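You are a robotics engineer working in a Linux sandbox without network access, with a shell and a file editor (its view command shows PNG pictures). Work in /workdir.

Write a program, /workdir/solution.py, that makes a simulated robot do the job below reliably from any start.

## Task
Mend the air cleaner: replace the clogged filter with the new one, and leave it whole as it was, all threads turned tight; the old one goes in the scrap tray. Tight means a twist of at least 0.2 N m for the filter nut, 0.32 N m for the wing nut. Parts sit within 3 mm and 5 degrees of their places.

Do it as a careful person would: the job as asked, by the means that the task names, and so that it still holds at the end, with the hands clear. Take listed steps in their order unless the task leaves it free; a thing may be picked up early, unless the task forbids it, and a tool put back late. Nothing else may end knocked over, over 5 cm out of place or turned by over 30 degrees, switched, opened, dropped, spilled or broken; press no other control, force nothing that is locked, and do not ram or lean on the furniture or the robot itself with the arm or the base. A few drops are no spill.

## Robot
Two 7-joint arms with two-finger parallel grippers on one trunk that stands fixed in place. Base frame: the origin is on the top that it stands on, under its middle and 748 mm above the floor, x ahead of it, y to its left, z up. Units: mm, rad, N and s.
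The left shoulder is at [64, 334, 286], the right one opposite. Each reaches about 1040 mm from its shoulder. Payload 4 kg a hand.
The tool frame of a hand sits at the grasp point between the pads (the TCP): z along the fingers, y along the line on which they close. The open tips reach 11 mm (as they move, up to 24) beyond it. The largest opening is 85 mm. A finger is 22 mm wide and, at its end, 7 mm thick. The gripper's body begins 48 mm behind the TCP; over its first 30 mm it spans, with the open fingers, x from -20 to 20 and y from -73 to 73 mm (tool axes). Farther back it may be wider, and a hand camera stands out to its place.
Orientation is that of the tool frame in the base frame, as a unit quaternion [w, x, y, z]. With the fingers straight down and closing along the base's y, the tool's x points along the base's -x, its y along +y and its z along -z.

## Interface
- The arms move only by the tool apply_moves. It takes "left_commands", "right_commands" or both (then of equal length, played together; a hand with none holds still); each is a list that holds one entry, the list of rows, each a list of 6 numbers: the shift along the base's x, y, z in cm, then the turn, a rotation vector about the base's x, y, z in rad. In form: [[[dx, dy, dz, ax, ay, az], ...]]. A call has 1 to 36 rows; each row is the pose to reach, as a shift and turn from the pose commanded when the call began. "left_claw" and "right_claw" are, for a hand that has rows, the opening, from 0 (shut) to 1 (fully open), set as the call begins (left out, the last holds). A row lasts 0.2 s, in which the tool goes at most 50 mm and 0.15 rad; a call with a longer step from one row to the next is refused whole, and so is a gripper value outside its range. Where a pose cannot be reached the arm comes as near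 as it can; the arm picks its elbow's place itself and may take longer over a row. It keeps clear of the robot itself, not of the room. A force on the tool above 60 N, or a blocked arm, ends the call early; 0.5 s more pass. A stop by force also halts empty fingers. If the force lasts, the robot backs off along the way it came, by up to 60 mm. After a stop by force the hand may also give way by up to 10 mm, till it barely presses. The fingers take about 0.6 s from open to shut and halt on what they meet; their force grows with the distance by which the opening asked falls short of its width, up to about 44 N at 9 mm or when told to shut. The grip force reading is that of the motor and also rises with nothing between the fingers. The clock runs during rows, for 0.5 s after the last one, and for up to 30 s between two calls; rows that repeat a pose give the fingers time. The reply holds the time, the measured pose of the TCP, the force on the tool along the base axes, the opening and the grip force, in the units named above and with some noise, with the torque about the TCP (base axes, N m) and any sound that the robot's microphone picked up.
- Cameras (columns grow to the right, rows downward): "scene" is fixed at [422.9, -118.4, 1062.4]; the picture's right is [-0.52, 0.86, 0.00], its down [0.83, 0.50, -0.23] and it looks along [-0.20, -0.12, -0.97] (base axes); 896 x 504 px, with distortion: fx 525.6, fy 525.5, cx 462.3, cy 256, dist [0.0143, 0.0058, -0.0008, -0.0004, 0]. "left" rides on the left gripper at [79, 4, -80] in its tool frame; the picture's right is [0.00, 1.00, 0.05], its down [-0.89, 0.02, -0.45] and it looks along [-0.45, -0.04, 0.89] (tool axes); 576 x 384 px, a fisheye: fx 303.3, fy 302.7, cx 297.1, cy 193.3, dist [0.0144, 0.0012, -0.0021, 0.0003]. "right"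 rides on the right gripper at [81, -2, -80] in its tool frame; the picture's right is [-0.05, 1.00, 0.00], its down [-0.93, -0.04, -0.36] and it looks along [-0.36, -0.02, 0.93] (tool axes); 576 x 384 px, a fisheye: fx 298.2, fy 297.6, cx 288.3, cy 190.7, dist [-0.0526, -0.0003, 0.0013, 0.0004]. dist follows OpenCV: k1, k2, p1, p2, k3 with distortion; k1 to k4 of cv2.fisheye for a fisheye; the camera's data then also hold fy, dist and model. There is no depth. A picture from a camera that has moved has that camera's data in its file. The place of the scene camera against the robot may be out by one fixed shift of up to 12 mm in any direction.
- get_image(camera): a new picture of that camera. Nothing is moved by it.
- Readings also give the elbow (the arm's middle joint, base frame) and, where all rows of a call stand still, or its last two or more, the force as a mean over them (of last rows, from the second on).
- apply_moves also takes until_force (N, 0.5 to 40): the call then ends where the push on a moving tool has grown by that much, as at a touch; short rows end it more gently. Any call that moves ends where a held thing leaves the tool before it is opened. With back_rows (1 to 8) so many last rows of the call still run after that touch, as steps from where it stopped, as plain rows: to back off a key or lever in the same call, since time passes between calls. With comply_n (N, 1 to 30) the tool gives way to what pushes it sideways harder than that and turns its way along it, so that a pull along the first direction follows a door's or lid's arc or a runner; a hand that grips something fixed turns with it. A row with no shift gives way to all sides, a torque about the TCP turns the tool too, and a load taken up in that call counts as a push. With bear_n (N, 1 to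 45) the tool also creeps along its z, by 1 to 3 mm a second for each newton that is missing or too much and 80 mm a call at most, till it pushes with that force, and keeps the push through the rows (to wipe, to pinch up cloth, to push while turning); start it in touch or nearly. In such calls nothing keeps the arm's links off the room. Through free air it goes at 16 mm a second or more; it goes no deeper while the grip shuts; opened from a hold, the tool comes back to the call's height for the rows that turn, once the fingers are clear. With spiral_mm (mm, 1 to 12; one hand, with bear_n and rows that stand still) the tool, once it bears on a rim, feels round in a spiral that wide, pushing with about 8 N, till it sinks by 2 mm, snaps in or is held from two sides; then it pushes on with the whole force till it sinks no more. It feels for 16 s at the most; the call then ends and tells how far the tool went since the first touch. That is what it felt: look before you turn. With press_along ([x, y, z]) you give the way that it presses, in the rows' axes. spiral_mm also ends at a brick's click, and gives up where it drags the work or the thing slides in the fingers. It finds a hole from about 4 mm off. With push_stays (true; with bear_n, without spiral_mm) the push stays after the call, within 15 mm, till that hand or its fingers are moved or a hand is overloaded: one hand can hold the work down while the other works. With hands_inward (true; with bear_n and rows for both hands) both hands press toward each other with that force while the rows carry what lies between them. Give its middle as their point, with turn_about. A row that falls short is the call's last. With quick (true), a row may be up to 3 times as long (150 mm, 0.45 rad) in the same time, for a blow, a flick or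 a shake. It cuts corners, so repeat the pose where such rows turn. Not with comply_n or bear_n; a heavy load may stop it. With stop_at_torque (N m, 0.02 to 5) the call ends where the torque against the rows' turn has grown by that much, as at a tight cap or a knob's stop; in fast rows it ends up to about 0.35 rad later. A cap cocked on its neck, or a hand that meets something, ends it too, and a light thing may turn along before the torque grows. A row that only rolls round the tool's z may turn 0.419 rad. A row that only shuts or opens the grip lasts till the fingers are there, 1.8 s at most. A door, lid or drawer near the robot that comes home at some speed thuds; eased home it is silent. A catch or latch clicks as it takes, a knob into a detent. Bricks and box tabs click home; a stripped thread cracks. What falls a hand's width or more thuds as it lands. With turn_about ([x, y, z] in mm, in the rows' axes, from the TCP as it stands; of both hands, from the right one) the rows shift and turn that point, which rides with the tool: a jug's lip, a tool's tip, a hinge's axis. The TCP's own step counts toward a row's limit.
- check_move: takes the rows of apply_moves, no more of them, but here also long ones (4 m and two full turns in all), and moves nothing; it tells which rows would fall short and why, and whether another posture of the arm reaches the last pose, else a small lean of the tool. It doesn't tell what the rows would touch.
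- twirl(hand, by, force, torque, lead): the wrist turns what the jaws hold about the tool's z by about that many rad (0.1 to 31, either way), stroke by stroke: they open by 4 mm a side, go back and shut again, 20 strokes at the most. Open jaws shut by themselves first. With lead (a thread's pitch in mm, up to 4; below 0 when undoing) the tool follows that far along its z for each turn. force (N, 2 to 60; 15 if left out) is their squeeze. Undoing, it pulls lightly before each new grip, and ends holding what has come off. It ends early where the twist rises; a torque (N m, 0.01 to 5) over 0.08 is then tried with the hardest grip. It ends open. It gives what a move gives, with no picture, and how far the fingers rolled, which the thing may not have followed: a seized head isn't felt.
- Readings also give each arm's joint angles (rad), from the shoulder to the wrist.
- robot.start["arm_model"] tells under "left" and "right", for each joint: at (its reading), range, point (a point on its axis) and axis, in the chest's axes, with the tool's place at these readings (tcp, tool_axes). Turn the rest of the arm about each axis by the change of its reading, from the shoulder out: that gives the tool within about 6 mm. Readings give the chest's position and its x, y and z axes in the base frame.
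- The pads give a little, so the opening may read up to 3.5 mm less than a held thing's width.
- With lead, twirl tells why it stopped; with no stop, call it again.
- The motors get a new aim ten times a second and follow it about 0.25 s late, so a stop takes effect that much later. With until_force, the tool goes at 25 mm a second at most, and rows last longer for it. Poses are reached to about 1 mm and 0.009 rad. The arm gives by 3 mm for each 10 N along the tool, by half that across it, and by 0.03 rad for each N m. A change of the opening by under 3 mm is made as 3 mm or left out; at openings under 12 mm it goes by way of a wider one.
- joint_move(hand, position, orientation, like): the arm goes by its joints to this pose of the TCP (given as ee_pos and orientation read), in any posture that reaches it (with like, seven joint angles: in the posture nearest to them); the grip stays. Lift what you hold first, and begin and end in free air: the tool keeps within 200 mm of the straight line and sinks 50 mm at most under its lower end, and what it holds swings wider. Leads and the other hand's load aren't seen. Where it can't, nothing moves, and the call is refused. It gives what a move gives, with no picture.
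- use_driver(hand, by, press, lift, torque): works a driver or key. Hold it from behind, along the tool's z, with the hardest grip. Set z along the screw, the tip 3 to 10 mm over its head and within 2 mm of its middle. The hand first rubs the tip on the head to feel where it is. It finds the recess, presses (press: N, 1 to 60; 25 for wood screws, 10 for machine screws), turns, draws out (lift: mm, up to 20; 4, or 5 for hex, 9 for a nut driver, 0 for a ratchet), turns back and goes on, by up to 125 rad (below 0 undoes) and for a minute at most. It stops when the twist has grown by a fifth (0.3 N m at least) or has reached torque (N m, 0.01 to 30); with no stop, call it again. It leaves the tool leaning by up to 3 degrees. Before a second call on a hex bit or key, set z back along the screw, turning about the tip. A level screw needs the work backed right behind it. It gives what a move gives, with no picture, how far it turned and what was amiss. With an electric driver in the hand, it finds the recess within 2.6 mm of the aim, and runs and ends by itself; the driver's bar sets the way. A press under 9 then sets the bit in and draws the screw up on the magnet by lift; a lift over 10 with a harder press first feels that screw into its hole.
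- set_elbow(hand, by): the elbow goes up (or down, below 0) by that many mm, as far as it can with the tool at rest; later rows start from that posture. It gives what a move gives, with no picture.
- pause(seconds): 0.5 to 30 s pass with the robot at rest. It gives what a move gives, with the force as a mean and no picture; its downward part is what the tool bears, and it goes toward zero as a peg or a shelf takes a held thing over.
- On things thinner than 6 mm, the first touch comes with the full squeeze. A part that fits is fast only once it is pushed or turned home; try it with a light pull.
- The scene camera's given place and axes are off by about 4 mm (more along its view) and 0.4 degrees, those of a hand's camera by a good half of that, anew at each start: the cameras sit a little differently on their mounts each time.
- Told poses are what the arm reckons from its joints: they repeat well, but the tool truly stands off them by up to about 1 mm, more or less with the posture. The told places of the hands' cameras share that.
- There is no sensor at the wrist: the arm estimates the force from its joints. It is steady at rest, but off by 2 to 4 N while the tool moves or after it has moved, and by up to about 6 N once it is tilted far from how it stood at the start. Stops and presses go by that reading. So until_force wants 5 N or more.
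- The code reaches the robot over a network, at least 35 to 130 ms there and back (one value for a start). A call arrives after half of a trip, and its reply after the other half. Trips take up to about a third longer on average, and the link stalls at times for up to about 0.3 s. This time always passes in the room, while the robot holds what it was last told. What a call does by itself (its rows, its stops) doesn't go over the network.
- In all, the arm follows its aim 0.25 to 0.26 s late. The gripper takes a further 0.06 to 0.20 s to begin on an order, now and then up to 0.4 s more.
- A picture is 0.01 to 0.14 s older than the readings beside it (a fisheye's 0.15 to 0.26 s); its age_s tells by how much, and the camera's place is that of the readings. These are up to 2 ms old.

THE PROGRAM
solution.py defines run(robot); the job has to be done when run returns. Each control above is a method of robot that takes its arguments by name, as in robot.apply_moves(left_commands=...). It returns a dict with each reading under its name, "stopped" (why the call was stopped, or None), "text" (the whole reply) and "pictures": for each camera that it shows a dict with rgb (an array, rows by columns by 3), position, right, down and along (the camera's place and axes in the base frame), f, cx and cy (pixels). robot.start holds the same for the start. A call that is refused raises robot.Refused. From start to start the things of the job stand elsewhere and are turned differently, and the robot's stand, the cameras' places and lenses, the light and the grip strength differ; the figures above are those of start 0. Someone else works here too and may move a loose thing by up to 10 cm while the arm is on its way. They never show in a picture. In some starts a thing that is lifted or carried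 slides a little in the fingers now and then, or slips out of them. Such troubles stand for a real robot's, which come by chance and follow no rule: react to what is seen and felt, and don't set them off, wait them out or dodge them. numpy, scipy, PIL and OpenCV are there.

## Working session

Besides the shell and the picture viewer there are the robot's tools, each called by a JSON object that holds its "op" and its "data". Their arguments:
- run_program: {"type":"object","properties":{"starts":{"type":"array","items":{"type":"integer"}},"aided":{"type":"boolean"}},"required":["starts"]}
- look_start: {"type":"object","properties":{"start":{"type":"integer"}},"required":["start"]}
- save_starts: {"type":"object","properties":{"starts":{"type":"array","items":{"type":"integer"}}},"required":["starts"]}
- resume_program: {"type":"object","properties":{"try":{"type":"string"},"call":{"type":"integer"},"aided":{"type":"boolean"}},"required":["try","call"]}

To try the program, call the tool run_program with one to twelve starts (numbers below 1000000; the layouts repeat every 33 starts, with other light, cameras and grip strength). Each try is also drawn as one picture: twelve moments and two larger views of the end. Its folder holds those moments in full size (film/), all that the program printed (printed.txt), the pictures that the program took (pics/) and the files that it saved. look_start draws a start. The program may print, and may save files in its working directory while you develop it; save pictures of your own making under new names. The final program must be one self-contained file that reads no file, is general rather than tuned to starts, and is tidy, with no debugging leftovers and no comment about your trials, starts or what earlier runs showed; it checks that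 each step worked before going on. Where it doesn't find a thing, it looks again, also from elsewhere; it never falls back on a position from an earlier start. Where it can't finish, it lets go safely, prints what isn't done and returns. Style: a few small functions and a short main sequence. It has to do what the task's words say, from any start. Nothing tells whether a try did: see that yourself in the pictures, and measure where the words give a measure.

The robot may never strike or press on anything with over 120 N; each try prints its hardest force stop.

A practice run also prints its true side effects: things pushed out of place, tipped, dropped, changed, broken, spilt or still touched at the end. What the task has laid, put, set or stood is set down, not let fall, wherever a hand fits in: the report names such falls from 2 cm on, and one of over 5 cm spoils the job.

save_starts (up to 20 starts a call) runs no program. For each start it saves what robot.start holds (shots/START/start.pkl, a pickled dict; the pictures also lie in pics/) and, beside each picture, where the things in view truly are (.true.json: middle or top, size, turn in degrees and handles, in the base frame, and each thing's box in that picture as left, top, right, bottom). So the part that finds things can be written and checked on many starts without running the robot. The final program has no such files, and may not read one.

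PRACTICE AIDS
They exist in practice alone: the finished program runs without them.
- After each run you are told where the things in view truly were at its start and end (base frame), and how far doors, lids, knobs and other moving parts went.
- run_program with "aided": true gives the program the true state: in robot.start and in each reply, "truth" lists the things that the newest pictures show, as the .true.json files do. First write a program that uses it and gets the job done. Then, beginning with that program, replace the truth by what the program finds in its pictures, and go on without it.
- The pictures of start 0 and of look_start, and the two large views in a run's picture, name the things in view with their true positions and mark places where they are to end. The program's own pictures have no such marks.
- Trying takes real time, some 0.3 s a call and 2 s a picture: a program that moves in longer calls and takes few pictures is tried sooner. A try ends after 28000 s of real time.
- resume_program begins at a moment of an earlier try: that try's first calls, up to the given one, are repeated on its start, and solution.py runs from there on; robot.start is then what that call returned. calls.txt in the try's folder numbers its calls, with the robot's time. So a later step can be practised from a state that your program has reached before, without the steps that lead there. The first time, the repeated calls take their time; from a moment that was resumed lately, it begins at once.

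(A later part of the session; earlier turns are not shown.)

```bash
cd /workdir; sed -n 1,75p runs/024_start132/log.txt | cut -c1-330
```

```text
== 0 survey bench=0.0 scale=1.000 stud=0.0 0.0 0.00
2 5 r survey/travel p=300.2 -420.0 400.3 y=0.01 F=0 0 -1 Tz=0.01 w=85.1 q=0.4 -0.2 0.6 1.7 0.1 1.6 0.2
3 6 r survey/look p=300.4 -420.1 400.1 y=0.00 F=0 0 -1 Tz=0.00 w=85.1
6 12 l survey/travel p=299.4 420.2 399.9 y=0.01 F=1 0 0 Tz=-0.13 w=85.1 q=0.1 -0.2 0.4 1.7 0.1 1.6 0.3
7 13 l survey/look p=299.8 419.6 399.7 y=0.00 F=1 0 0 Tz=-0.12 w=85.1
10 16 r survey/park/travel p=199.6 -700.1 399.6 y=-1.20 F=-0 -1 -0 Tz=0.07 w=85.1 q=-0.3 0.3 1.3 1.4 -0.3 1.7 0.4
12 19 l survey/travel p=300.0 129.3 400.2 y=0.00 F=-1 1 1 Tz=0.00 w=85.1 q=0.4 0.0 -0.3 1.6 0.0 1.6 -0.7
13 20 l survey/look p=299.8 130.1 400.4 y=0.00 F=-1 1 0 Tz=0.00 w=85.1
16 25 l survey/park/travel p=200.8 699.9 400.0 y=1.20 F=-1 -0 2 Tz=-0.01 w=85.1 q=-0.7 0.2 0.7 1.4 -0.1 1.6 0.2
18 30 r survey/travel p=299.6 -129.8 400.1 y=0.00 F=1 1 -1 Tz=-0.02 w=85.1 q=1.1 -0.0 0.4 1.6 0.0 1.6 -0.7
19 31 r survey/look p=300.1 -130.1 399.9 y=-0.00 F=1 1 -1 Tz=-0.02 w=85.1
20 FIT filter cover x4 0.53 at 84 -186 89 yaw=0 tilt=0 0s | err=1.2 0.6 -0.7 yaw=83.0 tilt=0
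20 FIT filter cover x4 0.51 at 87 -185 95 yaw=0 tilt=0 0s | err=4.4 2.4 5.0 yaw=83.0 tilt=0
20 FIT filter cover x4 0.40 at 90 -183 102 yaw=0 tilt=0 0s | err=7.4 4.0 11.7 yaw=83.0 tilt=0
20 FIT new filter x4 0.75 at 160 -565 28 yaw=0 tilt=0 11s | err=2.7 6.1 5.2 yaw=0.0 tilt=0
== 20 feel_bench bench=0.0 scale=0.940 stud=84.2 -186.4 0.00
22 50 r feel_bench/park/travel p=200.8 -700.0 400.2 y=-1.20 F=-0 1 -1 Tz=0.02 w=85.1 q=-0.4 0.3 1.2 1.4 -0.3 1.7 0.3
24 56 l feel_bench/travel p=240.5 -89.8 203.3 y=-1.16 F=-1 0 0 Tz=-0.20 w=0.0 q=0.8 0.5 -0.5 1.6 0.3 1.1 -0.2
25 59 l feel_bench/feel_top p=239.9 -89.5 49.2 y=-1.16 F=-1 1 2 Tz=0.02 w=0.0
26 62 l feel_bench/feel_top/touch p=239.7 -89.1 16.3 y=-1.16 F=-1 -1 2 Tz=-0.17 w=0.0 TOUCH
27 62 l feel_bench/feel_top p=240.5 -89.2 46.5 y=-1.16 F=0 -2 0 Tz=-0.02 w=0.0
== 27 measure_cleaner bench=-7.5 scale=0.940 stud=84.2 -186.4 0.00
29 65 l measure_cleaner/travel p=84.4 -186.3 194.2 y=-0.76 F=1 1 1 Tz=-0.09 w=85.1 q=1.3 0.6 -0.4 1.4 0.2 1.2 -0.9
30 check measure_cleaner/find_stroke/count_reachable left hand would fall short: row 12.. (row 12: the arm would meet the other arm; short by 0.0 mm and 0.052 rad; another posture of the arm reaches the 
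31 check measure_cleaner/find_stroke/count_reachable left hand would fall short: row 22.. (row 22: the arm would meet the robot's body; short by 0.0 mm and 0.105 rad; another posture of the arm reaches t
32 70 l measure_cleaner/look_at_wings p=84.3 -185.9 194.2 y=2.00 F=-2 -1 -0 Tz=0.02 w=85.1
33 71 l measure_cleaner/look_at_wings/look p=84.7 -185.8 194.4 y=2.00 F=-2 0 1 Tz=0.05 w=85.1
34 FIT wing nut x1 0.35 at 87 -198 135 yaw=154 tilt=0 0s | err=4.0 -10.8 -15.6 yaw=-115.0 tilt=0
35 77 l measure_cleaner/look_at_wings p=84.6 -186.1 195.2 y=-1.00 F=-0 1 2 Tz=-0.04 w=85.1
36 78 l measure_cleaner/look_at_wings/look p=84.5 -186.0 195.1 y=-1.00 F=-1 0 1 Tz=-0.03 w=85.1
37 FIT wing nut x1 0.33 at 77 -178 135 yaw=155 tilt=0 0s | err=-6.0 8.6 -15.6 yaw=-115.0 tilt=0
38 83 l measure_cleaner p=81.8 -187.5 194.9 y=1.14 F=-1 -1 0 Tz=0.02 w=27.7
39 84 l measure_cleaner/feel_top p=81.2 -188.6 183.7 y=1.13 F=-0 0 -0 Tz=-0.07 w=27.7
40 87 l measure_cleaner/feel_top/touch p=81.7 -189.0 162.5 y=1.13 F=-2 0 2 Tz=0.05 w=27.7 TOUCH
41 88 l measure_cleaner/feel_top p=81.3 -188.1 192.4 y=1.13 F=-1 -1 0 Tz=-0.16 w=27.7
== 41 put_aside wing nut bench=-7.5 scale=1.033 stud=82.0 -188.1 -1.00 2.00
43 92 l put_aside/take_off/travel p=82.1 -188.3 209.4 y=-1.00 F=-2 0 1 Tz=0.10 w=27.7 q=1.6 0.6 0.2 1.4 -0.1 1.2 -0.5
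44 93 l put_aside/take_off/look_at_wings p=82.0 -188.2 209.1 y=-1.00 F=-2 0 1 Tz=0.10 w=27.7
45 94 l take_off/look_at_wings/look p=82.0 -188.2 209.0 y=-1.00 F=-2 0 1 Tz=0.09 w=85.1
46 FIT wing nut x1 0.53 at 83 -187 150 yaw=158 tilt=0 0s | err=0.0 0.2 -1.5 yaw=-115.0 tilt=0
47 96 l put_aside/take_off/align p=82.0 -188.2 209.0 y=-1.00 F=-2 0 1 Tz=0.07 w=56.4
48 100 l put_aside/take_off/align p=81.6 -187.9 209.3 y=1.19 F=-1 -1 -0 Tz=0.23 w=56.4
49 100 l put_aside/take_off p=81.3 -188.0 195.4 y=1.19 F=-1 1 1 Tz=-0.13 w=56.4
50 103 l put_aside/take_off/touch p=81.4 -188.1 164.9 y=1.19 F=-1 -0 1 Tz=0.02 w=56.4
51 104 l put_aside/take_off/grasp p=82.5 -188.5 165.0 y=1.19 F=1 -1 0 Tz=0.04 w=18.5
52 106 l put_aside/take_off/unscrew p=83.3 -188.3 165.4 y=1.97 F=3 -2 1 Tz=0.09 w=18.5
53 107 l take_off/unscrew/load_is_free p=83.3 -188.3 165.4 y=1.97 F=3 -4 -6 Tz=0.10 w=18.5
54 111 l take_off/unscrew/regrasp p=82.5 -188.3 165.7 y=-0.92 F=0 0 2 Tz=-0.09 w=56.1 q=0.9 0.9 -1.2 1.4 0.9 1.3 -1.3 left hand out of reach, approached as far as the arm can: row 11 (row 11: the arm would meet the other arm; short by 0.0 mm and 0.122 rad)
!! put_aside: the left arm stopped: out of reach
56 112 l put_aside/take_off/travel p=81.6 -187.7 209.4 y=-1.00 F=-0 -0 -0 Tz=-0.02 w=56.1 q=1.0 0.9 -1.2 1.4 0.8 1.4 -1.1
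57 113 l put_aside/take_off/look_at_wings p=81.5 -187.6 209.0 y=-0.99 F=-0 -0 -0 Tz=-0.02 w=56.1
58 114 l take_off/look_at_wings/look p=81.5 -187.6 208.9 y=-0.99 F=-0 -0 -0 Tz=-0.02 w=85.1
59 FIT wing nut x1 0.57 at 83 -187 150 yaw=19 tilt=0 0s | err=-0.2 0.4 -1.5 yaw=-70.0 tilt=0
60 116 l put_aside/take_off/align p=81.5 -187.6 208.9 y=-0.99 F=-0 -0 -0 Tz=-0.03 w=56.1
61 121 l put_aside/take_off/align p=81.7 -188.6 209.5 y=1.89 F=-0 -1 2 Tz=0.07 w=56.1
62 122 l put_aside/take_off p=81.8 -188.4 194.9 y=1.89 F=-1 0 1 Tz=-0.04 w=56.1
63 124 l put_aside/take_off/touch p=81.4 -188.4 165.1 y=1.89 F=-0 -0 1 Tz=0.15 w=56.1
64 125 l put_aside/take_off/grasp p=83.0 -187.7 165.0 y=1.89 F=2 0 2 Tz=0.13 w=18.5
65 126 l put_aside/take_off/unscrew p=83.1 -187.7 165.0 y=1.98 F=2 0 0 Tz=-0.18 w=18.5
66 127 l take_off/unscrew/load_is_free p=83.1 -187.7 165.0 y=1.98 F=3 -2 -7 Tz=-0.18 w=18.5
67 131 l take_off/unscrew/regrasp p=82.9 -188.7 165.3 y=-0.90 F=1 -0 0 Tz=0.04 w=56.1 q=1.0 0.9 -1.2 1.4 0.9 1.3 -1.3 left hand out of reach, approached as far as the arm can: row 11 (row 11: the arm would meet the other arm; short by 0.0 mm and 0.122 rad)
!! put_aside: the left arm stopped: out of reach
69 132 l put_aside/take_off/travel p=80.6 -187.8 208.8 y=-1.00 F=-2 0 -0 Tz=-0.16 w=56.1 q=1.0 0.9 -1.2 1.4 0.8 1.4 -1.1
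70 133 l put_aside/take_off/look_at_wings p=80.9 -188.0 208.5 y=-1.00 F=-2 -0 1 Tz=-0.14 w=56.1
71 134 l take_off/look_at_wings/look p=81.0 -188.0 208.5 y=-1.00 F=-2 -0 1 Tz=-0.14 w=85.1
72 FIT wing nut x1 0.55 at 83 -187 150 yaw=25 tilt=0 0s | err=0.2 0.4 -1.5 yaw=-65.0 tilt=0
73 136 l put_aside/take_off/align p=81.0 -188.0 208.5 y=-1.00 F=-2 -0 1 Tz=-0.15 w=56.1
74 137 l put_aside/take_off/align p=81.8 -187.7 208.4 y=-1.00 F=-1 -0 -0 Tz=-0.15 w=56.1
75 138 l put_aside/take_off p=81.4 -187.9 195.9 y=-1.00 F=-0 0 0 Tz=0.00 w=56.1
76 140 l put_aside/take_off/touch p=81.8 -187.7 175.1 y=-1.00 F=0 -0 1 Tz=-0.05 w=56.1 q=1.0 0.9 -1.2 1.4 0.9 1.4 -1.2 left hand out of reach, approached as far as the arm can: row 7 (row 7: the arm would meet the other arm; short by 6.0 mm and 0.0 rad)
!! put_aside: the left arm stopped: out of reach
78 141 l put_aside/take_off/travel p=81.4 -188.3 209.3 y=-1.00 F=-1 -0 0 Tz=0.05 w=56.1 q=1.0 0.9 -1.2 1.4 0.8 1.4 -1.1
79 142 l put_aside/take_off/look_at_wings p=81.4 -188.1 208.8 y=-1.00 F=-1 -0 0 Tz=0.04 w=56.1
80 143 l take_off/look_at_wings/look p=81.4 -188.1 208.8 y=-1.00 F=-1 -0 0 Tz=0.05 w=85.1
81 FIT wing nut x1 0.57 at 83 -187 150 yaw=25 tilt=0 0s | err=0.0 0.3 -1.5 yaw=-65.0 tilt=0
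```

```bash
cd /workdir; grep -n '^==' runs/024_start143/log.txt; awk '$1>=225 && $1<=252 || /^!!/' runs/024_start143/log.txt | cut -c1-260 | head -40
```

```text
1:== 0 survey bench=0.0 scale=1.000 stud=0.0 0.0 0.00
16:== 20 feel_bench bench=0.0 scale=1.000 stud=178.8 -137.4 0.00
22:== 27 measure_cleaner bench=-2.6 scale=1.000 stud=178.8 -137.4 0.00
35:== 41 put_aside wing nut bench=-2.6 scale=1.013 stud=179.8 -137.8 -2.89 0.25
110:== 117 put_aside filter cover bench=-2.6 scale=1.013 stud=179.8 -137.6 -2.89 0.25
124:== 132 put_aside filter nut bench=-2.6 scale=1.013 stud=179.8 -137.6 -2.89 0.25
176:== 185 scrap clogged filter bench=-2.6 scale=1.013 stud=179.7 -137.6 -2.89 0.25
215:== 238 put_on new filter bench=-2.6 scale=1.013 stud=179.7 -137.6 -2.89 0.25
253:== 270 withdraw bench=-2.6 scale=1.013 stud=179.7 -137.6 -2.89 0.25
225 454 r scrap/set_down/travel p=133.1 109.3 108.5 y=1.41 F=-1 0 1 Tz=-0.08 w=56.4 q=1.3 0.6 -0.1 1.8 0.1 0.8 -0.1
226 458 r scrap/set_down/touch p=133.3 109.5 65.8 y=1.41 F=0 1 1 Tz=0.01 w=56.4 TOUCH
227 459 r scrap/set_down/release p=133.3 109.4 65.7 y=1.41 F=1 1 1 Tz=0.01 w=82.8
228 460 r scrap/set_down/release p=132.9 109.2 110.8 y=1.41 F=-1 -1 1 Tz=-0.18 w=82.8
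229 461 r set_down/look_closely/look p=133.0 109.1 110.5 y=1.41 F=-1 -1 1 Tz=-0.20 w=82.8
230 FIT clogged filter x1 0.88 at 133 109 32 yaw=0 tilt=0 0s | err=-0.6 -0.8 -0.2 yaw=141.0 tilt=0
232 465 r search/overlook/travel p=200.4 64.6 251.1 y=0.00 F=-1 -0 -0 Tz=-0.05 w=82.8 q=1.3 0.3 0.1 1.7 -0.0 1.2 -1.2
233 466 r search/overlook/look p=200.4 64.5 250.8 y=0.00 F=-1 -0 -0 Tz=-0.04 w=82.8
236 467 r search/overlook/travel p=200.3 154.2 250.8 y=0.01 F=0 -2 2 Tz=-0.11 w=82.8 q=1.4 0.5 0.2 1.4 -0.1 1.3 -1.2
237 468 r search/overlook/look p=200.5 154.0 250.6 y=0.00 F=0 -1 2 Tz=-0.10 w=82.8
240 474 r approach/park/travel p=200.4 -699.8 400.1 y=-1.19 F=1 0 1 Tz=-0.11 w=82.8 q=-0.3 0.3 1.3 1.4 -0.3 1.7 0.4
241 check approach/travel/count_reachable left hand would fall short: row 28.. (row 28: the arm would meet the other arm; short by 11.0 mm and 0.035 rad; no clear posture reaches the last pose
242 check approach/travel/count_reachable left hand would fall short: row 34 (row 34: the arm would meet the other arm; short by 6.0 mm and 0.0 rad; no clear posture reaches the last pose from
243 check approach/travel/count_reachable left hand would fall short: row 30.. (row 30: the arm would meet the other arm; short by 0.0 mm and 0.314 rad; no clear posture reaches the last pose 
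244 check approach/travel/count_reachable left hand would fall short: row 29.. (row 29: the arm would meet the other arm; short by 50.0 mm and 0.087 rad; no clear posture reaches the last pose
245 check approach/travel/count_reachable left hand would fall short: row 29.. (row 29: the arm would meet the other arm; short by 39.0 mm and 0.0 rad; no clear posture reaches the last pose f
!! put_on: the left arm has no way to where it has to go
246 check approach/travel/count_reachable left hand would fall short: row 28.. (row 28: the arm would meet the other arm; short by 11.0 mm and 0.035 rad; no clear posture reaches the last pose
247 check approach/travel/count_reachable left hand would fall short: row 34 (row 34: the arm would meet the other arm; short by 6.0 mm and 0.0 rad; no clear posture reaches the last pose from
248 check approach/travel/count_reachable left hand would fall short: row 30.. (row 30: the arm would meet the other arm; short by 0.0 mm and 0.314 rad; no clear posture reaches the last pose 
249 check approach/travel/count_reachable left hand would fall short: row 29.. (row 29: the arm would meet the other arm; short by 50.0 mm and 0.087 rad; no clear posture reaches the last pose
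250 check approach/travel/count_reachable left hand would fall short: row 29.. (row 29: the arm would meet the other arm; short by 39.0 mm and 0.0 rad; no clear posture reaches the last pose f
!! put_on: the left arm has no way to where it has to go
251 check approach/travel/count_reachable left hand would fall short: row 28.. (row 28: the arm would meet the other arm; short by 11.0 mm and 0.035 rad; no clear posture reaches the last pose
252 check approach/travel/count_reachable left hand would fall short: row 34 (row 34: the arm would meet the other arm; short by 6.0 mm and 0.0 rad; no clear posture reaches the last pose from
!! put_on: the left arm has no way to where it has to go
!! put_on: the left arm has no way to where it has to go
!! put_on: the left arm has no way to where it has to go
!! put_on: the left arm has no way to where it has to go
!! Not done: put on the new filter
!! Not done: put on the filter nut
!! Not done: put on the filter cover
!! Not done: put on the wing nut
```

```bash
cd /workdir; cat runs/024_start154/log.txt | cut -c1-330 | head -36
```

```text
== 0 survey bench=0.0 scale=1.000 stud=0.0 0.0 0.00
2 5 r survey/travel p=299.4 -419.8 399.7 y=-0.00 F=-1 -1 1 Tz=-0.14 w=85.1 q=-0.2 -0.1 0.1 1.7 0.0 1.6 0.3
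3 6 r survey/look p=299.5 -419.8 399.6 y=-0.00 F=-1 -1 0 Tz=-0.01 w=85.1
6 12 l survey/travel p=299.4 421.2 400.0 y=0.01 F=1 -2 -1 Tz=-0.19 w=85.1 q=0.3 -0.2 0.6 1.7 0.1 1.6 0.2
7 12 l survey/look p=299.6 420.3 399.9 y=0.00 F=0 -2 -1 Tz=-0.18 w=85.1
10 16 r survey/park/travel p=200.9 -699.3 399.6 y=-1.20 F=-1 -2 0 Tz=-0.04 w=85.1 q=-0.7 0.2 0.6 1.4 -0.1 1.6 0.1
12 18 l survey/travel p=300.2 129.3 399.7 y=0.00 F=-0 1 -0 Tz=-0.04 w=85.1 q=0.6 -0.0 -0.0 1.6 -0.0 1.6 -0.7
13 19 l survey/look p=300.2 129.8 399.9 y=0.00 F=-0 1 -1 Tz=-0.04 w=85.1
16 24 l survey/park/travel p=199.0 700.1 399.7 y=1.20 F=1 -1 1 Tz=-0.10 w=85.1 q=-0.6 0.2 0.9 1.4 -0.2 1.6 0.2
18 28 r survey/travel p=299.8 -129.4 399.4 y=0.00 F=-1 -1 1 Tz=0.05 w=85.1 q=0.4 0.0 -0.3 1.6 0.0 1.6 -0.7
19 29 r survey/look p=300.5 -130.0 399.7 y=-0.00 F=-0 -1 1 Tz=-0.07 w=85.1
20 FIT filter cover x4 0.58 at 57 -127 89 yaw=0 tilt=0 0s | err=1.1 1.8 2.3 yaw=-88.0 tilt=0
20 FIT filter cover x4 0.42 at 63 -128 95 yaw=0 tilt=0 0s | err=7.4 0.8 8.0 yaw=-88.0 tilt=0
20 FIT filter cover x4 0.26 at 63 -133 102 yaw=0 tilt=0 0s | err=6.6 -3.8 14.7 yaw=-88.0 tilt=0
20 FIT new filter x4 0.78 at 100 96 28 yaw=0 tilt=0 10s | err=0.7 1.6 2.2 yaw=-2.0 tilt=0
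== 20 feel_bench bench=0.0 scale=0.940 stud=57.1 -127.2 0.00
22 46 r feel_bench/park/travel p=200.1 -699.8 399.3 y=-1.20 F=0 -1 0 Tz=0.01 w=85.1 q=-0.7 0.2 0.6 1.4 -0.1 1.6 0.1
24 52 l feel_bench/travel p=315.1 24.4 264.0 y=-0.90 l=-0.03 F=2 1 -1 Tz=-0.08 w=0.0 q=0.8 0.2 -0.1 1.7 0.0 1.1 0.0 stopped in row 26 (left hand): the force on the tool passed its limit at 72 N (the readings are from after the stop); the commanded pose is now the measured one
!! feel_bench: the left arm stopped: stopped in row 26 (left hand): the force on the tool passed its limit at 72 N (the readings are from after the stop); the commanded pose is now the measured one
26 56 l feel_bench/travel p=268.8 -3.4 265.7 y=-0.32 l=-0.03 F=3 0 -0 Tz=-0.14 w=0.0 q=1.0 0.2 0.0 1.8 -0.0 1.1 -0.6 stopped in row 6 (left hand): the force on the tool passed its limit at 80 N (the readings are from after the stop); the commanded pose is now the measured one
!! feel_bench: the left arm stopped: stopped in row 6 (left hand): the force on the tool passed its limit at 80 N (the readings are from after the stop); the commanded pose is now the measured one
28 58 l feel_bench/travel p=253.0 -17.9 275.9 y=-0.14 l=-0.04 F=3 3 5 Tz=-0.04 w=0.0 q=1.2 0.2 0.2 1.8 -0.0 1.1 -0.9 stopped in row 3 (left hand): the force on the tool passed its limit at 84 N (the readings are from after the stop); the commanded pose is now the measured one
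!! feel_bench: the left arm stopped: stopped in row 3 (left hand): the force on the tool passed its limit at 84 N (the readings are from after the stop); the commanded pose is now the measured one
30 60 l feel_bench/travel p=243.7 -33.7 283.1 y=-0.77 l=-0.07 F=6 1 3 Tz=-0.16 w=0.0 q=1.1 0.2 0.0 1.7 -0.0 1.2 -0.3 stopped in row 7 (left hand): the force on the tool passed its limit at 71 N (the readings are from after the stop); the commanded pose is now the measured one
!! feel_bench: the left arm stopped: stopped in row 7 (left hand): the force on the tool passed its limit at 71 N (the readings are from after the stop); the commanded pose is now the measured one
32 61 l feel_bench/travel p=235.5 -35.2 287.2 y=-0.74 l=-0.08 F=3 1 4 Tz=-0.06 w=0.0 q=1.1 0.2 0.0 1.7 0.0 1.2 -0.4 stopped in row 3 (left hand): the force on the tool passed its limit at 78 N (the readings are from after the stop); the commanded pose is now the measured one
!! feel_bench: the left arm stopped: stopped in row 3 (left hand): the force on the tool passed its limit at 78 N (the readings are from after the stop); the commanded pose is now the measured one
34 62 l feel_bench/travel p=224.8 -32.5 288.7 y=-0.32 l=-0.06 F=4 -1 1 Tz=-0.12 w=0.0 q=1.2 0.2 0.0 1.7 -0.0 1.2 -0.8 stopped in row 5 (left hand): the force on the tool passed its limit at 100 N (the readings are from after the stop); the commanded pose is now the measured one
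!! feel_bench: the left arm stopped: stopped in row 5 (left hand): the force on the tool passed its limit at 100 N (the readings are from after the stop); the commanded pose is now the measured one
== 34 withdraw bench=0.0 scale=0.940 stud=57.1 -127.2 0.00
36 68 l withdraw/park/travel p=200.4 699.5 400.3 y=1.20 F=2 -0 -0 Tz=-0.09 w=0.0 q=-0.5 0.2 1.0 1.4 -0.2 1.6 0.2
!! Not done: feel bench
!! Not done: measure cleaner
!! Not done: put aside the wing nut
!! Not done: put aside the filter cover
!! Not done: put aside the filter nut
```

View /workdir/runs/024_start154/film.png

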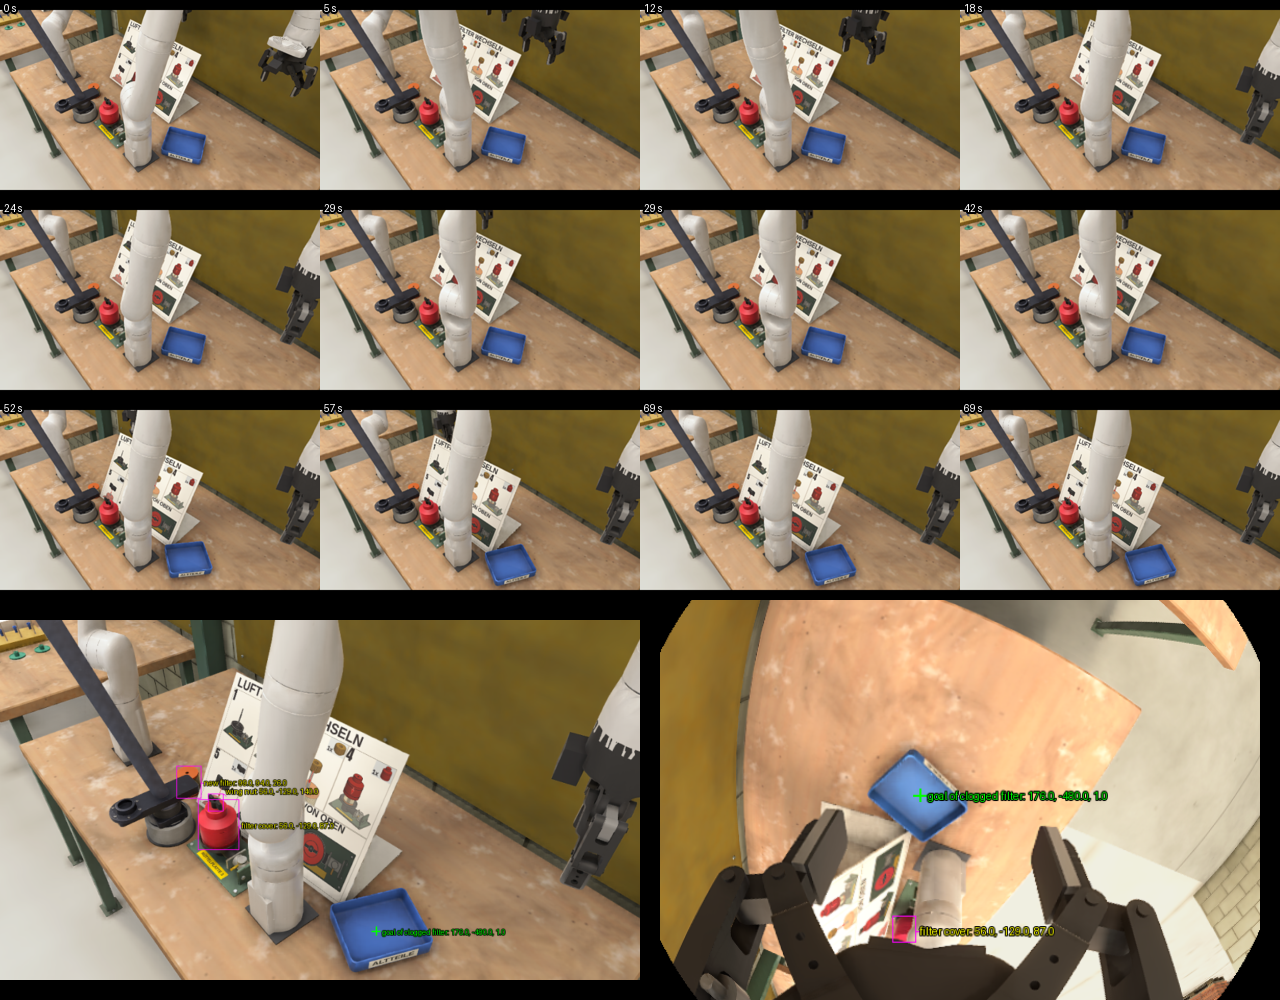

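```bash
cd /workdir; cat > dev/L.sh <<'E'
#!/bin/bash
# L.sh run from to [width]
awk -v a=$2 -v b=$3 '{ if ($1 ~ /^[0-9]+$/) n=$1; else if ($1=="==") n=$2; if (n>=a && n<=b) print }' /workdir/runs/*$1/log.txt | sed 's/(the readings are from after the stop); the commanded pose is now the measured one//; s/travel\/count_reachable//' | cut -c1-${4:-200}
E
chmod +x dev/L.sh; dev/L.sh 024_start149 160 180; echo; dev/L.sh 024_start149 228 256 230
```

```text
160 330 r take_off/unscrew/regrasp p=120.8 162.3 134.0 y=-0.24 F=1 -0 1 Tz=-0.07 w=56.3
161 331 r unscrew/regrasp/grasp p=121.5 163.5 134.3 y=-0.24 F=-0 -0 1 Tz=-0.03 w=25.5
162 334 r put_aside/take_off/unscrew p=120.2 163.7 135.0 y=2.91 F=-4 2 -1 Tz=-0.12 w=25.5
163 335 r take_off/unscrew/load_is_free p=120.2 163.7 135.0 y=2.91 F=-4 4 -9 Tz=-0.11 w=25.5
164 339 r take_off/unscrew/regrasp p=121.8 162.9 134.8 y=-0.25 F=-1 -3 1 Tz=0.01 w=56.3
165 340 r unscrew/regrasp/grasp p=121.5 163.4 134.6 y=-0.24 F=0 -1 1 Tz=0.07 w=25.5
166 344 r put_aside/take_off/unscrew p=120.4 163.8 135.6 y=2.91 F=-2 -0 1 Tz=-0.07 w=25.5
167 345 r take_off/unscrew/load_is_free p=120.4 163.8 135.6 y=2.91 F=-2 2 -7 Tz=-0.03 w=25.5
168 349 r take_off/unscrew/regrasp p=120.9 163.3 135.7 y=-0.24 F=1 -2 0 Tz=-0.03 w=56.3
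169 350 r unscrew/regrasp/grasp p=120.9 163.6 135.7 y=-0.24 F=-1 0 1 Tz=-0.11 w=25.5
170 354 r put_aside/take_off/unscrew p=121.1 163.2 136.2 y=2.90 F=-2 -2 3 Tz=-0.15 w=25.5
171 354 r take_off/unscrew/load_is_free p=121.3 163.0 140.1 y=2.90 F=-1 -2 -0 Tz=-0.21 w=25.5
172 356 r put_aside/take_off p=121.1 162.8 184.5 y=2.90 F=-1 -1 -1 Tz=-0.13 w=0.0 q=1.0 0.7 -0.8 1.5 0.6 1.2 1.0 stopped in row 5 (right hand): the held thing left the tool; the commanded pose is now 
!! put_aside: the filter nut slipped out of the hand
174 361 r search/overlook/travel p=199.1 118.0 246.5 y=0.00 F=-0 -1 0 Tz=-0.02 w=0.0 q=1.2 0.4 -0.2 1.5 0.1 1.2 -1.3
175 363 r search/overlook/look p=200.1 117.6 245.9 y=0.00 F=1 -2 1 Tz=-0.07 w=85.1
178 364 r search/overlook/travel p=200.6 208.1 245.6 y=0.00 F=-2 -2 2 Tz=-0.07 w=85.1 q=1.2 0.6 -0.1 1.1 0.1 1.4 -1.4
179 365 r search/overlook/look p=200.5 207.6 245.8 y=0.00 F=-2 -2 2 Tz=-0.09 w=85.1
180 FIT filter nut x2 0.58 at 192 371 11 yaw=197 tilt=90 1s | err=70.6 206.9 -109.0 yaw=-2.0 tilt=0
== 180 scrap clogged filter bench=-1.8 scale=0.975 stud=120.9 163.6 -0.24 2.90

228 460 l search/overlook/look p=200.9 -192.8 245.6 y=-0.01 F=-1 0 -0 Tz=0.02 w=85.1
231 462 l search/overlook/travel p=201.0 -102.5 246.0 y=-0.01 F=-0 -0 -0 Tz=0.01 w=85.1 q=1.2 0.4 -0.1 1.6 0.0 1.2 -1.3
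232 463 l search/overlook/look p=201.0 -103.0 245.9 y=-0.01 F=-0 -0 -0 Tz=0.01 w=85.1
== 233 put_on new filter bench=-1.8 scale=0.975 stud=120.9 163.6 -0.24 2.90
235 470 l approach/park/travel p=200.9 700.9 399.6 y=1.20 F=-0 -1 0 Tz=-0.06 w=85.1 q=-0.4 0.3 1.1 1.4 -0.3 1.7 0.3
236 check approach/ right hand would fall short: row 29.. (row 29: the arm would meet the other arm; short by 5.0 mm and 0.017 rad; another posture of the arm reaches the
237 check approach/ right hand would fall short: row 29.. (row 29: the arm would meet the other arm; short by 5.0 mm and 0.0 rad; another posture of the arm reaches the l
238 check approach/ right hand would fall short: row 29.. (row 29: joint 4 at its end (1 is at the shoulder); short by 56.0 mm and 0.0 rad; another posture of the arm rea
239 check approach/ right hand would fall short: row 29.. (row 29: joint 4 at its end (1 is at the shoulder); short by 51.0 mm and 0.105 rad; another posture of the arm r
240 check approach/ right hand would fall short: row 29.. (row 29: joint 4 at its end (1 is at the shoulder); short by 55.0 mm and 0.0 rad; another posture of the arm rea
241 check approach/ right hand would fall short: row 29.. (row 29: the arm would meet the other arm; short by 5.0 mm and 0.0 rad; another posture of the arm reaches the l
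242 check approach/ right hand would fall short: row 29.. (row 29: the arm would meet the other arm; short by 5.0 mm and 0.0 rad; another posture of the arm reaches the l
243 check approach/ right hand would fall short: row 28.. (row 28: joint 4 at its end (1 is at the shoulder); short by 80.0 mm and 0.0 rad; another posture of the arm rea
244 check approach/ right hand would fall short: row 28.. (row 28: joint 4 at its end (1 is at the shoulder); short by 60.0 mm and 0.087 rad; another posture of the arm r
245 check approach/ right hand would fall short: row 28.. (row 28: joint 4 at its end (1 is at the shoulder); short by 70.0 mm and 0.0 rad; another posture of the arm rea
!! put_on: the right arm has no way to where it has to go
247 480 r pick/approach/travel p=415.8 -63.7 216.8 y=0.52 l=-0.12 F=-0 -3 0 Tz=0.11 w=85.1 q=0.8 0.3 0.2 1.8 -0.1 0.9 -0.1
248 486 r pick/approach/travel p=224.5 392.4 194.6 y=1.55 l=-0.26 F=-0 -3 4 Tz=-0.25 w=85.7 q=1.3 1.0 -0.1 0.7 0.1 1.2 0.2 stopped in row 30 (right hand): the force on the tool passed its limit at 76 N 
!! put_on: the right arm stopped: stopped in row 30 (right hand): the force on the tool passed its limit at 76 N 
250 488 r pick/approach/travel p=221.8 382.6 196.2 y=1.55 l=-0.21 F=-1 -1 2 Tz=-0.14 w=85.1 q=1.3 1.0 -0.1 0.6 0.0 1.3 0.2 stopped in row 4 (right hand): the force on the tool passed its limit at 60 N 
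!! put_on: the right arm stopped: stopped in row 4 (right hand): the force on the tool passed its limit at 60 N 
252 495 r approach/park/travel p=198.9 -700.8 400.0 y=-1.20 F=-2 -2 2 Tz=-0.26 w=85.1 q=-0.4 0.3 1.1 1.4 -0.3 1.6 0.3
254 501 l pick/approach/travel p=235.2 384.8 172.1 y=-0.11 l=0.53 F=-0 1 1 Tz=0.19 w=85.1 q=0.3 0.4 0.6 2.1 -0.0 1.2 0.4 stopped in row 24 (left hand): the force on the tool passed its limit at 109 N 
!! put_on: the left arm stopped: stopped in row 24 (left hand): the force on the tool passed its limit at 109 N 
256 504 l approach/park/travel p=199.7 700.8 400.4 y=1.21 l=0.03 F=-0 0 -1 Tz=-0.05 w=85.1 q=-0.4 0.3 1.1 1.3 -0.3 1.7 0.3
```

View /workdir/runs/024_start149/film.png

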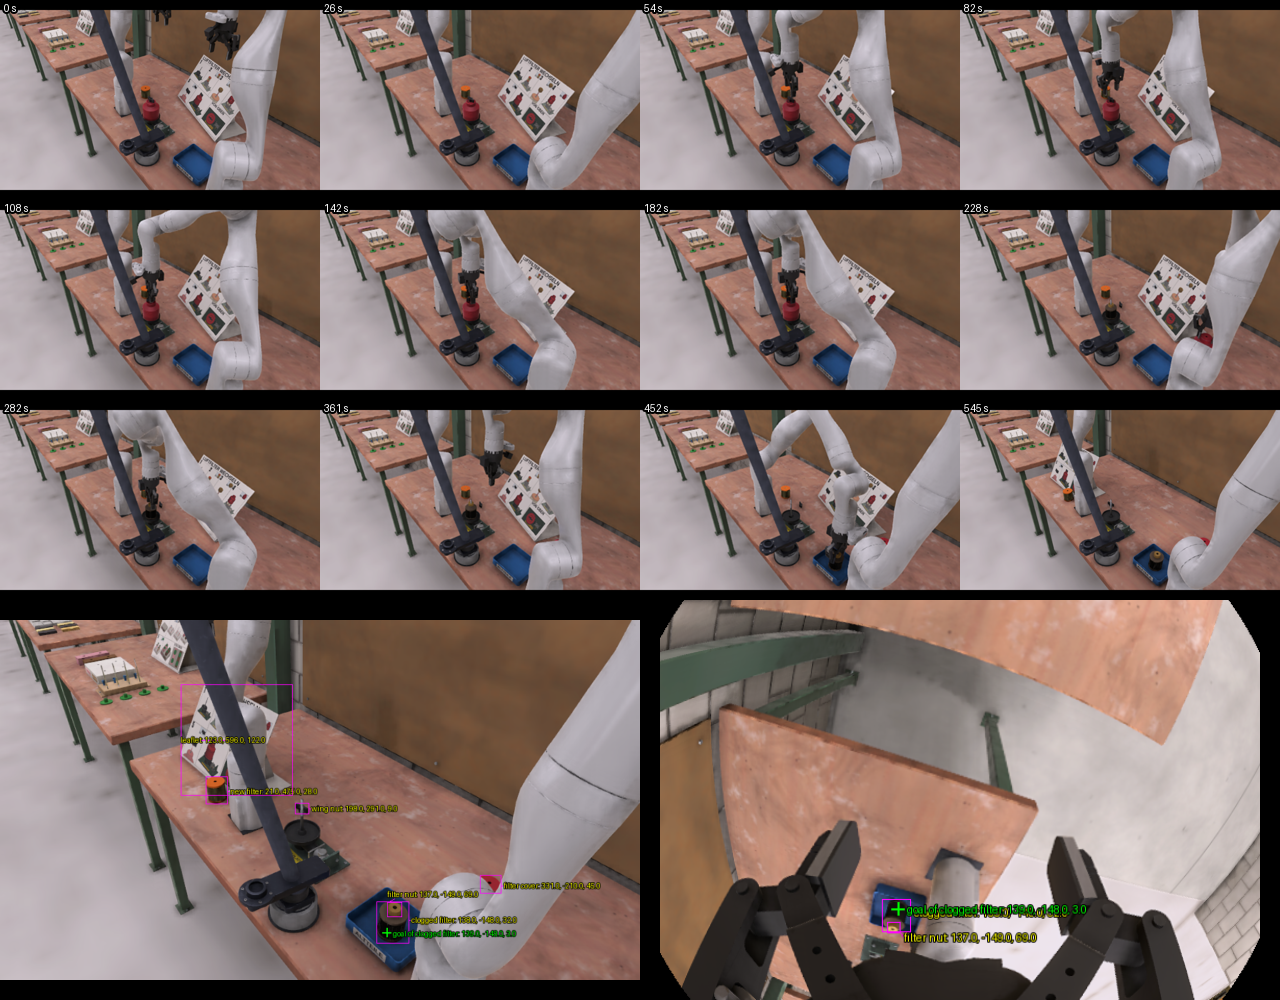

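```bash
cd /workdir; grep -n '^==' runs/024_start153/log.txt; dev/L.sh 024_start153 283 350 150
```

```text
1:== 0 survey bench=0.0 scale=1.000 stud=0.0 0.0 0.00
16:== 20 feel_bench bench=0.0 scale=0.940 stud=218.8 90.8 0.00
21:== 25 measure_cleaner bench=-4.3 scale=0.940 stud=218.8 90.8 0.00
34:== 39 put_aside wing nut bench=-4.3 scale=0.943 stud=216.0 90.1 -0.36 2.78
105:== 111 put_aside filter cover bench=-4.3 scale=0.943 stud=216.0 89.7 -0.36 2.78
120:== 127 put_aside filter nut bench=-4.3 scale=0.943 stud=216.0 89.7 -0.36 2.78
192:== 200 scrap clogged filter bench=-4.3 scale=0.943 stud=215.8 89.8 -0.36 2.78
231:== 253 put_on new filter bench=-4.3 scale=0.943 stud=215.8 89.8 -0.36 2.78
266:== 292 put_on filter nut bench=-4.3 scale=0.943 stud=215.8 89.8 -0.36 2.78
1577:== 1606 withdraw bench=-4.3 scale=0.943 stud=219.8 88.3 -0.36 2.78
283 576 r put_on/lower_onto_stud/align p=214.6 89.1 211.4 y=1.21 F=1 -1 -0 Tz=-0.08 w=51.9
284 577 r put_on/lower_onto_stud/align p=216.3 90.1 211.1 y=1.21 F=0 -0 1 Tz=-0.13 w=51.9
285 584 r put_on/lower_onto_stud/touch p=216.1 90.0 101.2 y=1.22 F=1 -1 2 Tz=-0.03 w=51.7 TOUCH
286 585 r put_on/release p=216.0 90.0 101.1 y=1.22 F=1 -0 2 Tz=-0.02 w=78.3
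287 586 r put_on/release p=215.9 89.7 146.1 y=1.22 F=1 1 0 Tz=-0.04 w=78.3
288 587 r put_on/align p=216.0 89.8 146.1 y=1.22 F=1 0 0 Tz=-0.11 w=14.1
289 588 r put_on/align p=216.1 89.7 146.3 y=1.20 F=0 -0 0 Tz=-0.08 w=14.1
290 589 r put_on/feel_top p=215.9 89.7 135.9 y=1.21 F=1 0 1 Tz=0.00 w=14.1
291 591 r put_on/feel_top/touch p=215.5 89.9 121.3 y=1.21 F=2 0 2 Tz=-0.04 w=14.3 TOUCH
292 592 r put_on/feel_top p=216.0 89.8 151.8 y=1.21 F=1 -1 1 Tz=0.00 w=14.1
== 292 put_on filter nut bench=-4.3 scale=0.943 stud=215.8 89.8 -0.36 2.78
294 595 r pick/approach/travel p=331.3 121.9 66.5 y=1.03 F=1 -1 2 Tz=0.03 w=84.7 q=0.9 0.8 -0.3 1.5 0.3 0.9 -0.2
295 596 r approach/look_closely/look p=331.6 122.1 66.9 y=1.03 F=1 -1 2 Tz=0.03 w=84.7
296 FIT filter nut x1 0.82 at 332 122 3 yaw=0 tilt=0 0s | err=0.5 -0.2 0.3 yaw=154.0 tilt=0
297 598 r put_on/pick/align p=331.6 122.1 66.9 y=1.03 F=1 -2 1 Tz=0.05 w=56.1
298 598 r put_on/pick/align p=331.6 122.1 66.9 y=1.03 F=1 -1 1 Tz=0.02 w=56.1
299 601 r put_on/pick/touch p=331.5 122.2 21.2 y=1.03 F=0 0 0 Tz=-0.04 w=56.1
300 602 r put_on/pick/grasp p=331.4 122.0 21.4 y=1.03 F=1 0 1 Tz=-0.11 w=25.3
302 607 r put_on/lower_onto_stud/travel p=215.9 89.3 176.1 y=2.78 F=2 -0 -0 Tz=0.04 w=25.3 q=0.7 0.6 -0.8 1.7 0.5 1.1 1.1
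303 608 r put_on/lower_onto_stud/align p=215.6 89.6 176.2 y=2.78 F=0 0 -0 Tz=-0.03 w=25.3
304 608 r put_on/lower_onto_stud/align p=215.6 89.6 176.1 y=2.79 F=0 -0 0 Tz=0.03 w=25.3
305 612 r put_on/lower_onto_stud/touch p=216.1 90.0 131.5 y=2.79 F=1 0 1 Tz=0.05 w=25.3 TOUCH
306 617 r put_on/start_thread p=216.2 90.1 131.1 y=-0.36 F=1 -1 4 Tz=0.06 w=25.3
307 618 r put_on/start_thread p=216.2 90.1 131.1 y=-0.36 F=1 -0 1 Tz=0.01 w=25.3
308 618 r put_on/start_thread/load_is_free p=216.2 90.1 131.1 y=-0.36 F=2 1 -4 Tz=0.01 w=25.3
309 620 r put_on/screw_down/align p=216.2 90.1 131.1 y=-0.36 F=1 0 1 Tz=0.03 w=56.1
310 621 r put_on/screw_down/align p=216.1 89.9 133.4 y=-0.37 F=0 0 -1 Tz=-0.06 w=56.1
311 624 r put_on/screw_down/regrasp p=215.6 89.8 128.8 y=2.78 F=1 -0 0 Tz=-0.02 w=56.1
312 625 r screw_down/regrasp/grasp p=215.2 89.9 128.4 y=2.78 F=1 -0 1 Tz=-0.01 w=25.3
313 628 r put_on/screw_down p=216.3 89.6 127.7 y=-0.37 F=4 -1 1 Tz=0.05 w=25.3
314 632 r put_on/screw_down/regrasp p=215.1 89.4 128.6 y=2.78 F=0 -0 1 Tz=-0.12 w=56.8
315 634 r screw_down/regrasp/grasp p=215.0 89.8 128.3 y=2.78 F=1 -0 2 Tz=0.04 w=25.3
316 637 r put_on/screw_down p=216.0 89.7 127.6 y=-0.37 F=3 2 2 Tz=0.02 w=25.3
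317 641 r put_on/screw_down/regrasp p=215.6 90.1 128.1 y=2.78 F=1 -0 -0 Tz=-0.02 w=56.8
318 642 r screw_down/regrasp/grasp p=215.4 89.8 127.6 y=2.78 F=0 -0 0 Tz=-0.02 w=25.3
319 645 r put_on/screw_down p=216.1 89.8 127.4 y=-0.37 F=3 1 1 Tz=-0.01 w=25.3
320 649 r put_on/screw_down/regrasp p=215.5 89.7 128.0 y=2.78 F=1 -1 -1 Tz=0.07 w=56.8
321 651 r screw_down/regrasp/grasp p=215.7 90.0 128.2 y=2.78 F=1 -1 -1 Tz=0.02 w=25.3
322 654 r put_on/screw_down p=215.8 89.8 127.7 y=-0.37 F=2 -0 -0 Tz=-0.04 w=25.3
323 658 r put_on/screw_down/regrasp p=216.2 89.9 128.1 y=2.78 F=2 -1 1 Tz=-0.15 w=56.8
324 660 r screw_down/regrasp/grasp p=215.6 89.8 127.7 y=2.78 F=1 -1 1 Tz=-0.02 w=25.3
325 663 r put_on/screw_down p=215.5 90.0 127.3 y=-0.36 F=1 -1 1 Tz=-0.04 w=25.3
326 667 r put_on/screw_down/regrasp p=215.9 90.0 127.6 y=2.79 F=1 0 1 Tz=0.04 w=55.7
327 668 r screw_down/regrasp/grasp p=215.7 90.1 128.6 y=2.78 F=1 -1 1 Tz=-0.05 w=25.3
328 671 r put_on/screw_down p=216.1 89.9 128.2 y=-0.37 F=-1 -1 3 Tz=-0.03 w=25.3
329 675 r put_on/screw_down/regrasp p=215.8 90.2 128.8 y=2.78 F=0 1 0 Tz=0.03 w=56.1
330 677 r screw_down/regrasp/grasp p=215.6 90.0 128.1 y=2.78 F=-0 2 0 Tz=-0.15 w=25.3
331 682 r put_on/screw_down p=216.0 89.7 127.5 y=-0.37 F=2 -0 1 Tz=-0.05 w=25.3
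332 686 r put_on/screw_down/regrasp p=216.0 89.8 128.8 y=2.79 F=0 1 1 Tz=0.06 w=56.1
333 688 r screw_down/regrasp/grasp p=216.0 89.7 128.4 y=2.78 F=2 -0 2 Tz=-0.11 w=25.3
334 691 r put_on/screw_down p=215.5 90.0 127.9 y=-0.36 F=0 1 1 Tz=-0.16 w=25.3
335 695 r put_on/screw_down/regrasp p=216.4 89.8 128.4 y=2.78 F=1 -1 0 Tz=-0.14 w=56.1
336 696 r screw_down/regrasp/grasp p=215.8 89.8 128.1 y=2.78 F=-0 -1 1 Tz=-0.22 w=25.3
337 701 r put_on/screw_down p=215.9 90.0 127.6 y=-0.36 F=-1 0 1 Tz=0.00 w=25.3
338 705 r put_on/screw_down/regrasp p=215.6 89.7 128.0 y=2.78 F=1 0 2 Tz=0.04 w=56.1
339 706 r screw_down/regrasp/grasp p=215.6 90.0 127.8 y=2.78 F=1 1 2 Tz=0.03 w=25.3
340 709 r put_on/screw_down p=215.9 89.8 127.2 y=-0.37 F=1 -1 0 Tz=-0.09 w=25.3
341 713 r put_on/screw_down/regrasp p=215.4 90.2 127.9 y=2.78 F=2 -1 -0 Tz=-0.02 w=56.1
342 714 r screw_down/regrasp/grasp p=215.6 89.7 128.3 y=2.78 F=1 -2 1 Tz=-0.09 w=25.3
343 718 r put_on/screw_down p=216.2 89.7 128.0 y=-0.36 F=0 -2 2 Tz=-0.12 w=25.3
344 722 r put_on/screw_down/regrasp p=215.3 90.2 128.3 y=2.78 F=1 0 -0 Tz=-0.13 w=56.1
345 723 r screw_down/regrasp/grasp p=215.6 89.7 128.1 y=2.78 F=0 -0 1 Tz=-0.12 w=25.3
346 726 r put_on/screw_down p=216.0 89.7 127.6 y=-0.36 F=1 1 1 Tz=-0.06 w=25.3
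347 730 r put_on/screw_down/regrasp p=215.6 89.7 128.4 y=2.78 F=1 -0 1 Tz=0.01 w=56.1
348 731 r screw_down/regrasp/grasp p=215.5 89.6 128.3 y=2.78 F=1 -0 0 Tz=-0.07 w=25.3
349 735 r put_on/screw_down p=215.7 89.9 127.8 y=-0.37 F=-0 -2 2 Tz=-0.14 w=25.3
350 739 r put_on/screw_down/regrasp p=216.0 90.3 128.8 y=2.78 F=1 -1 1 Tz=-0.11 w=55.7
```

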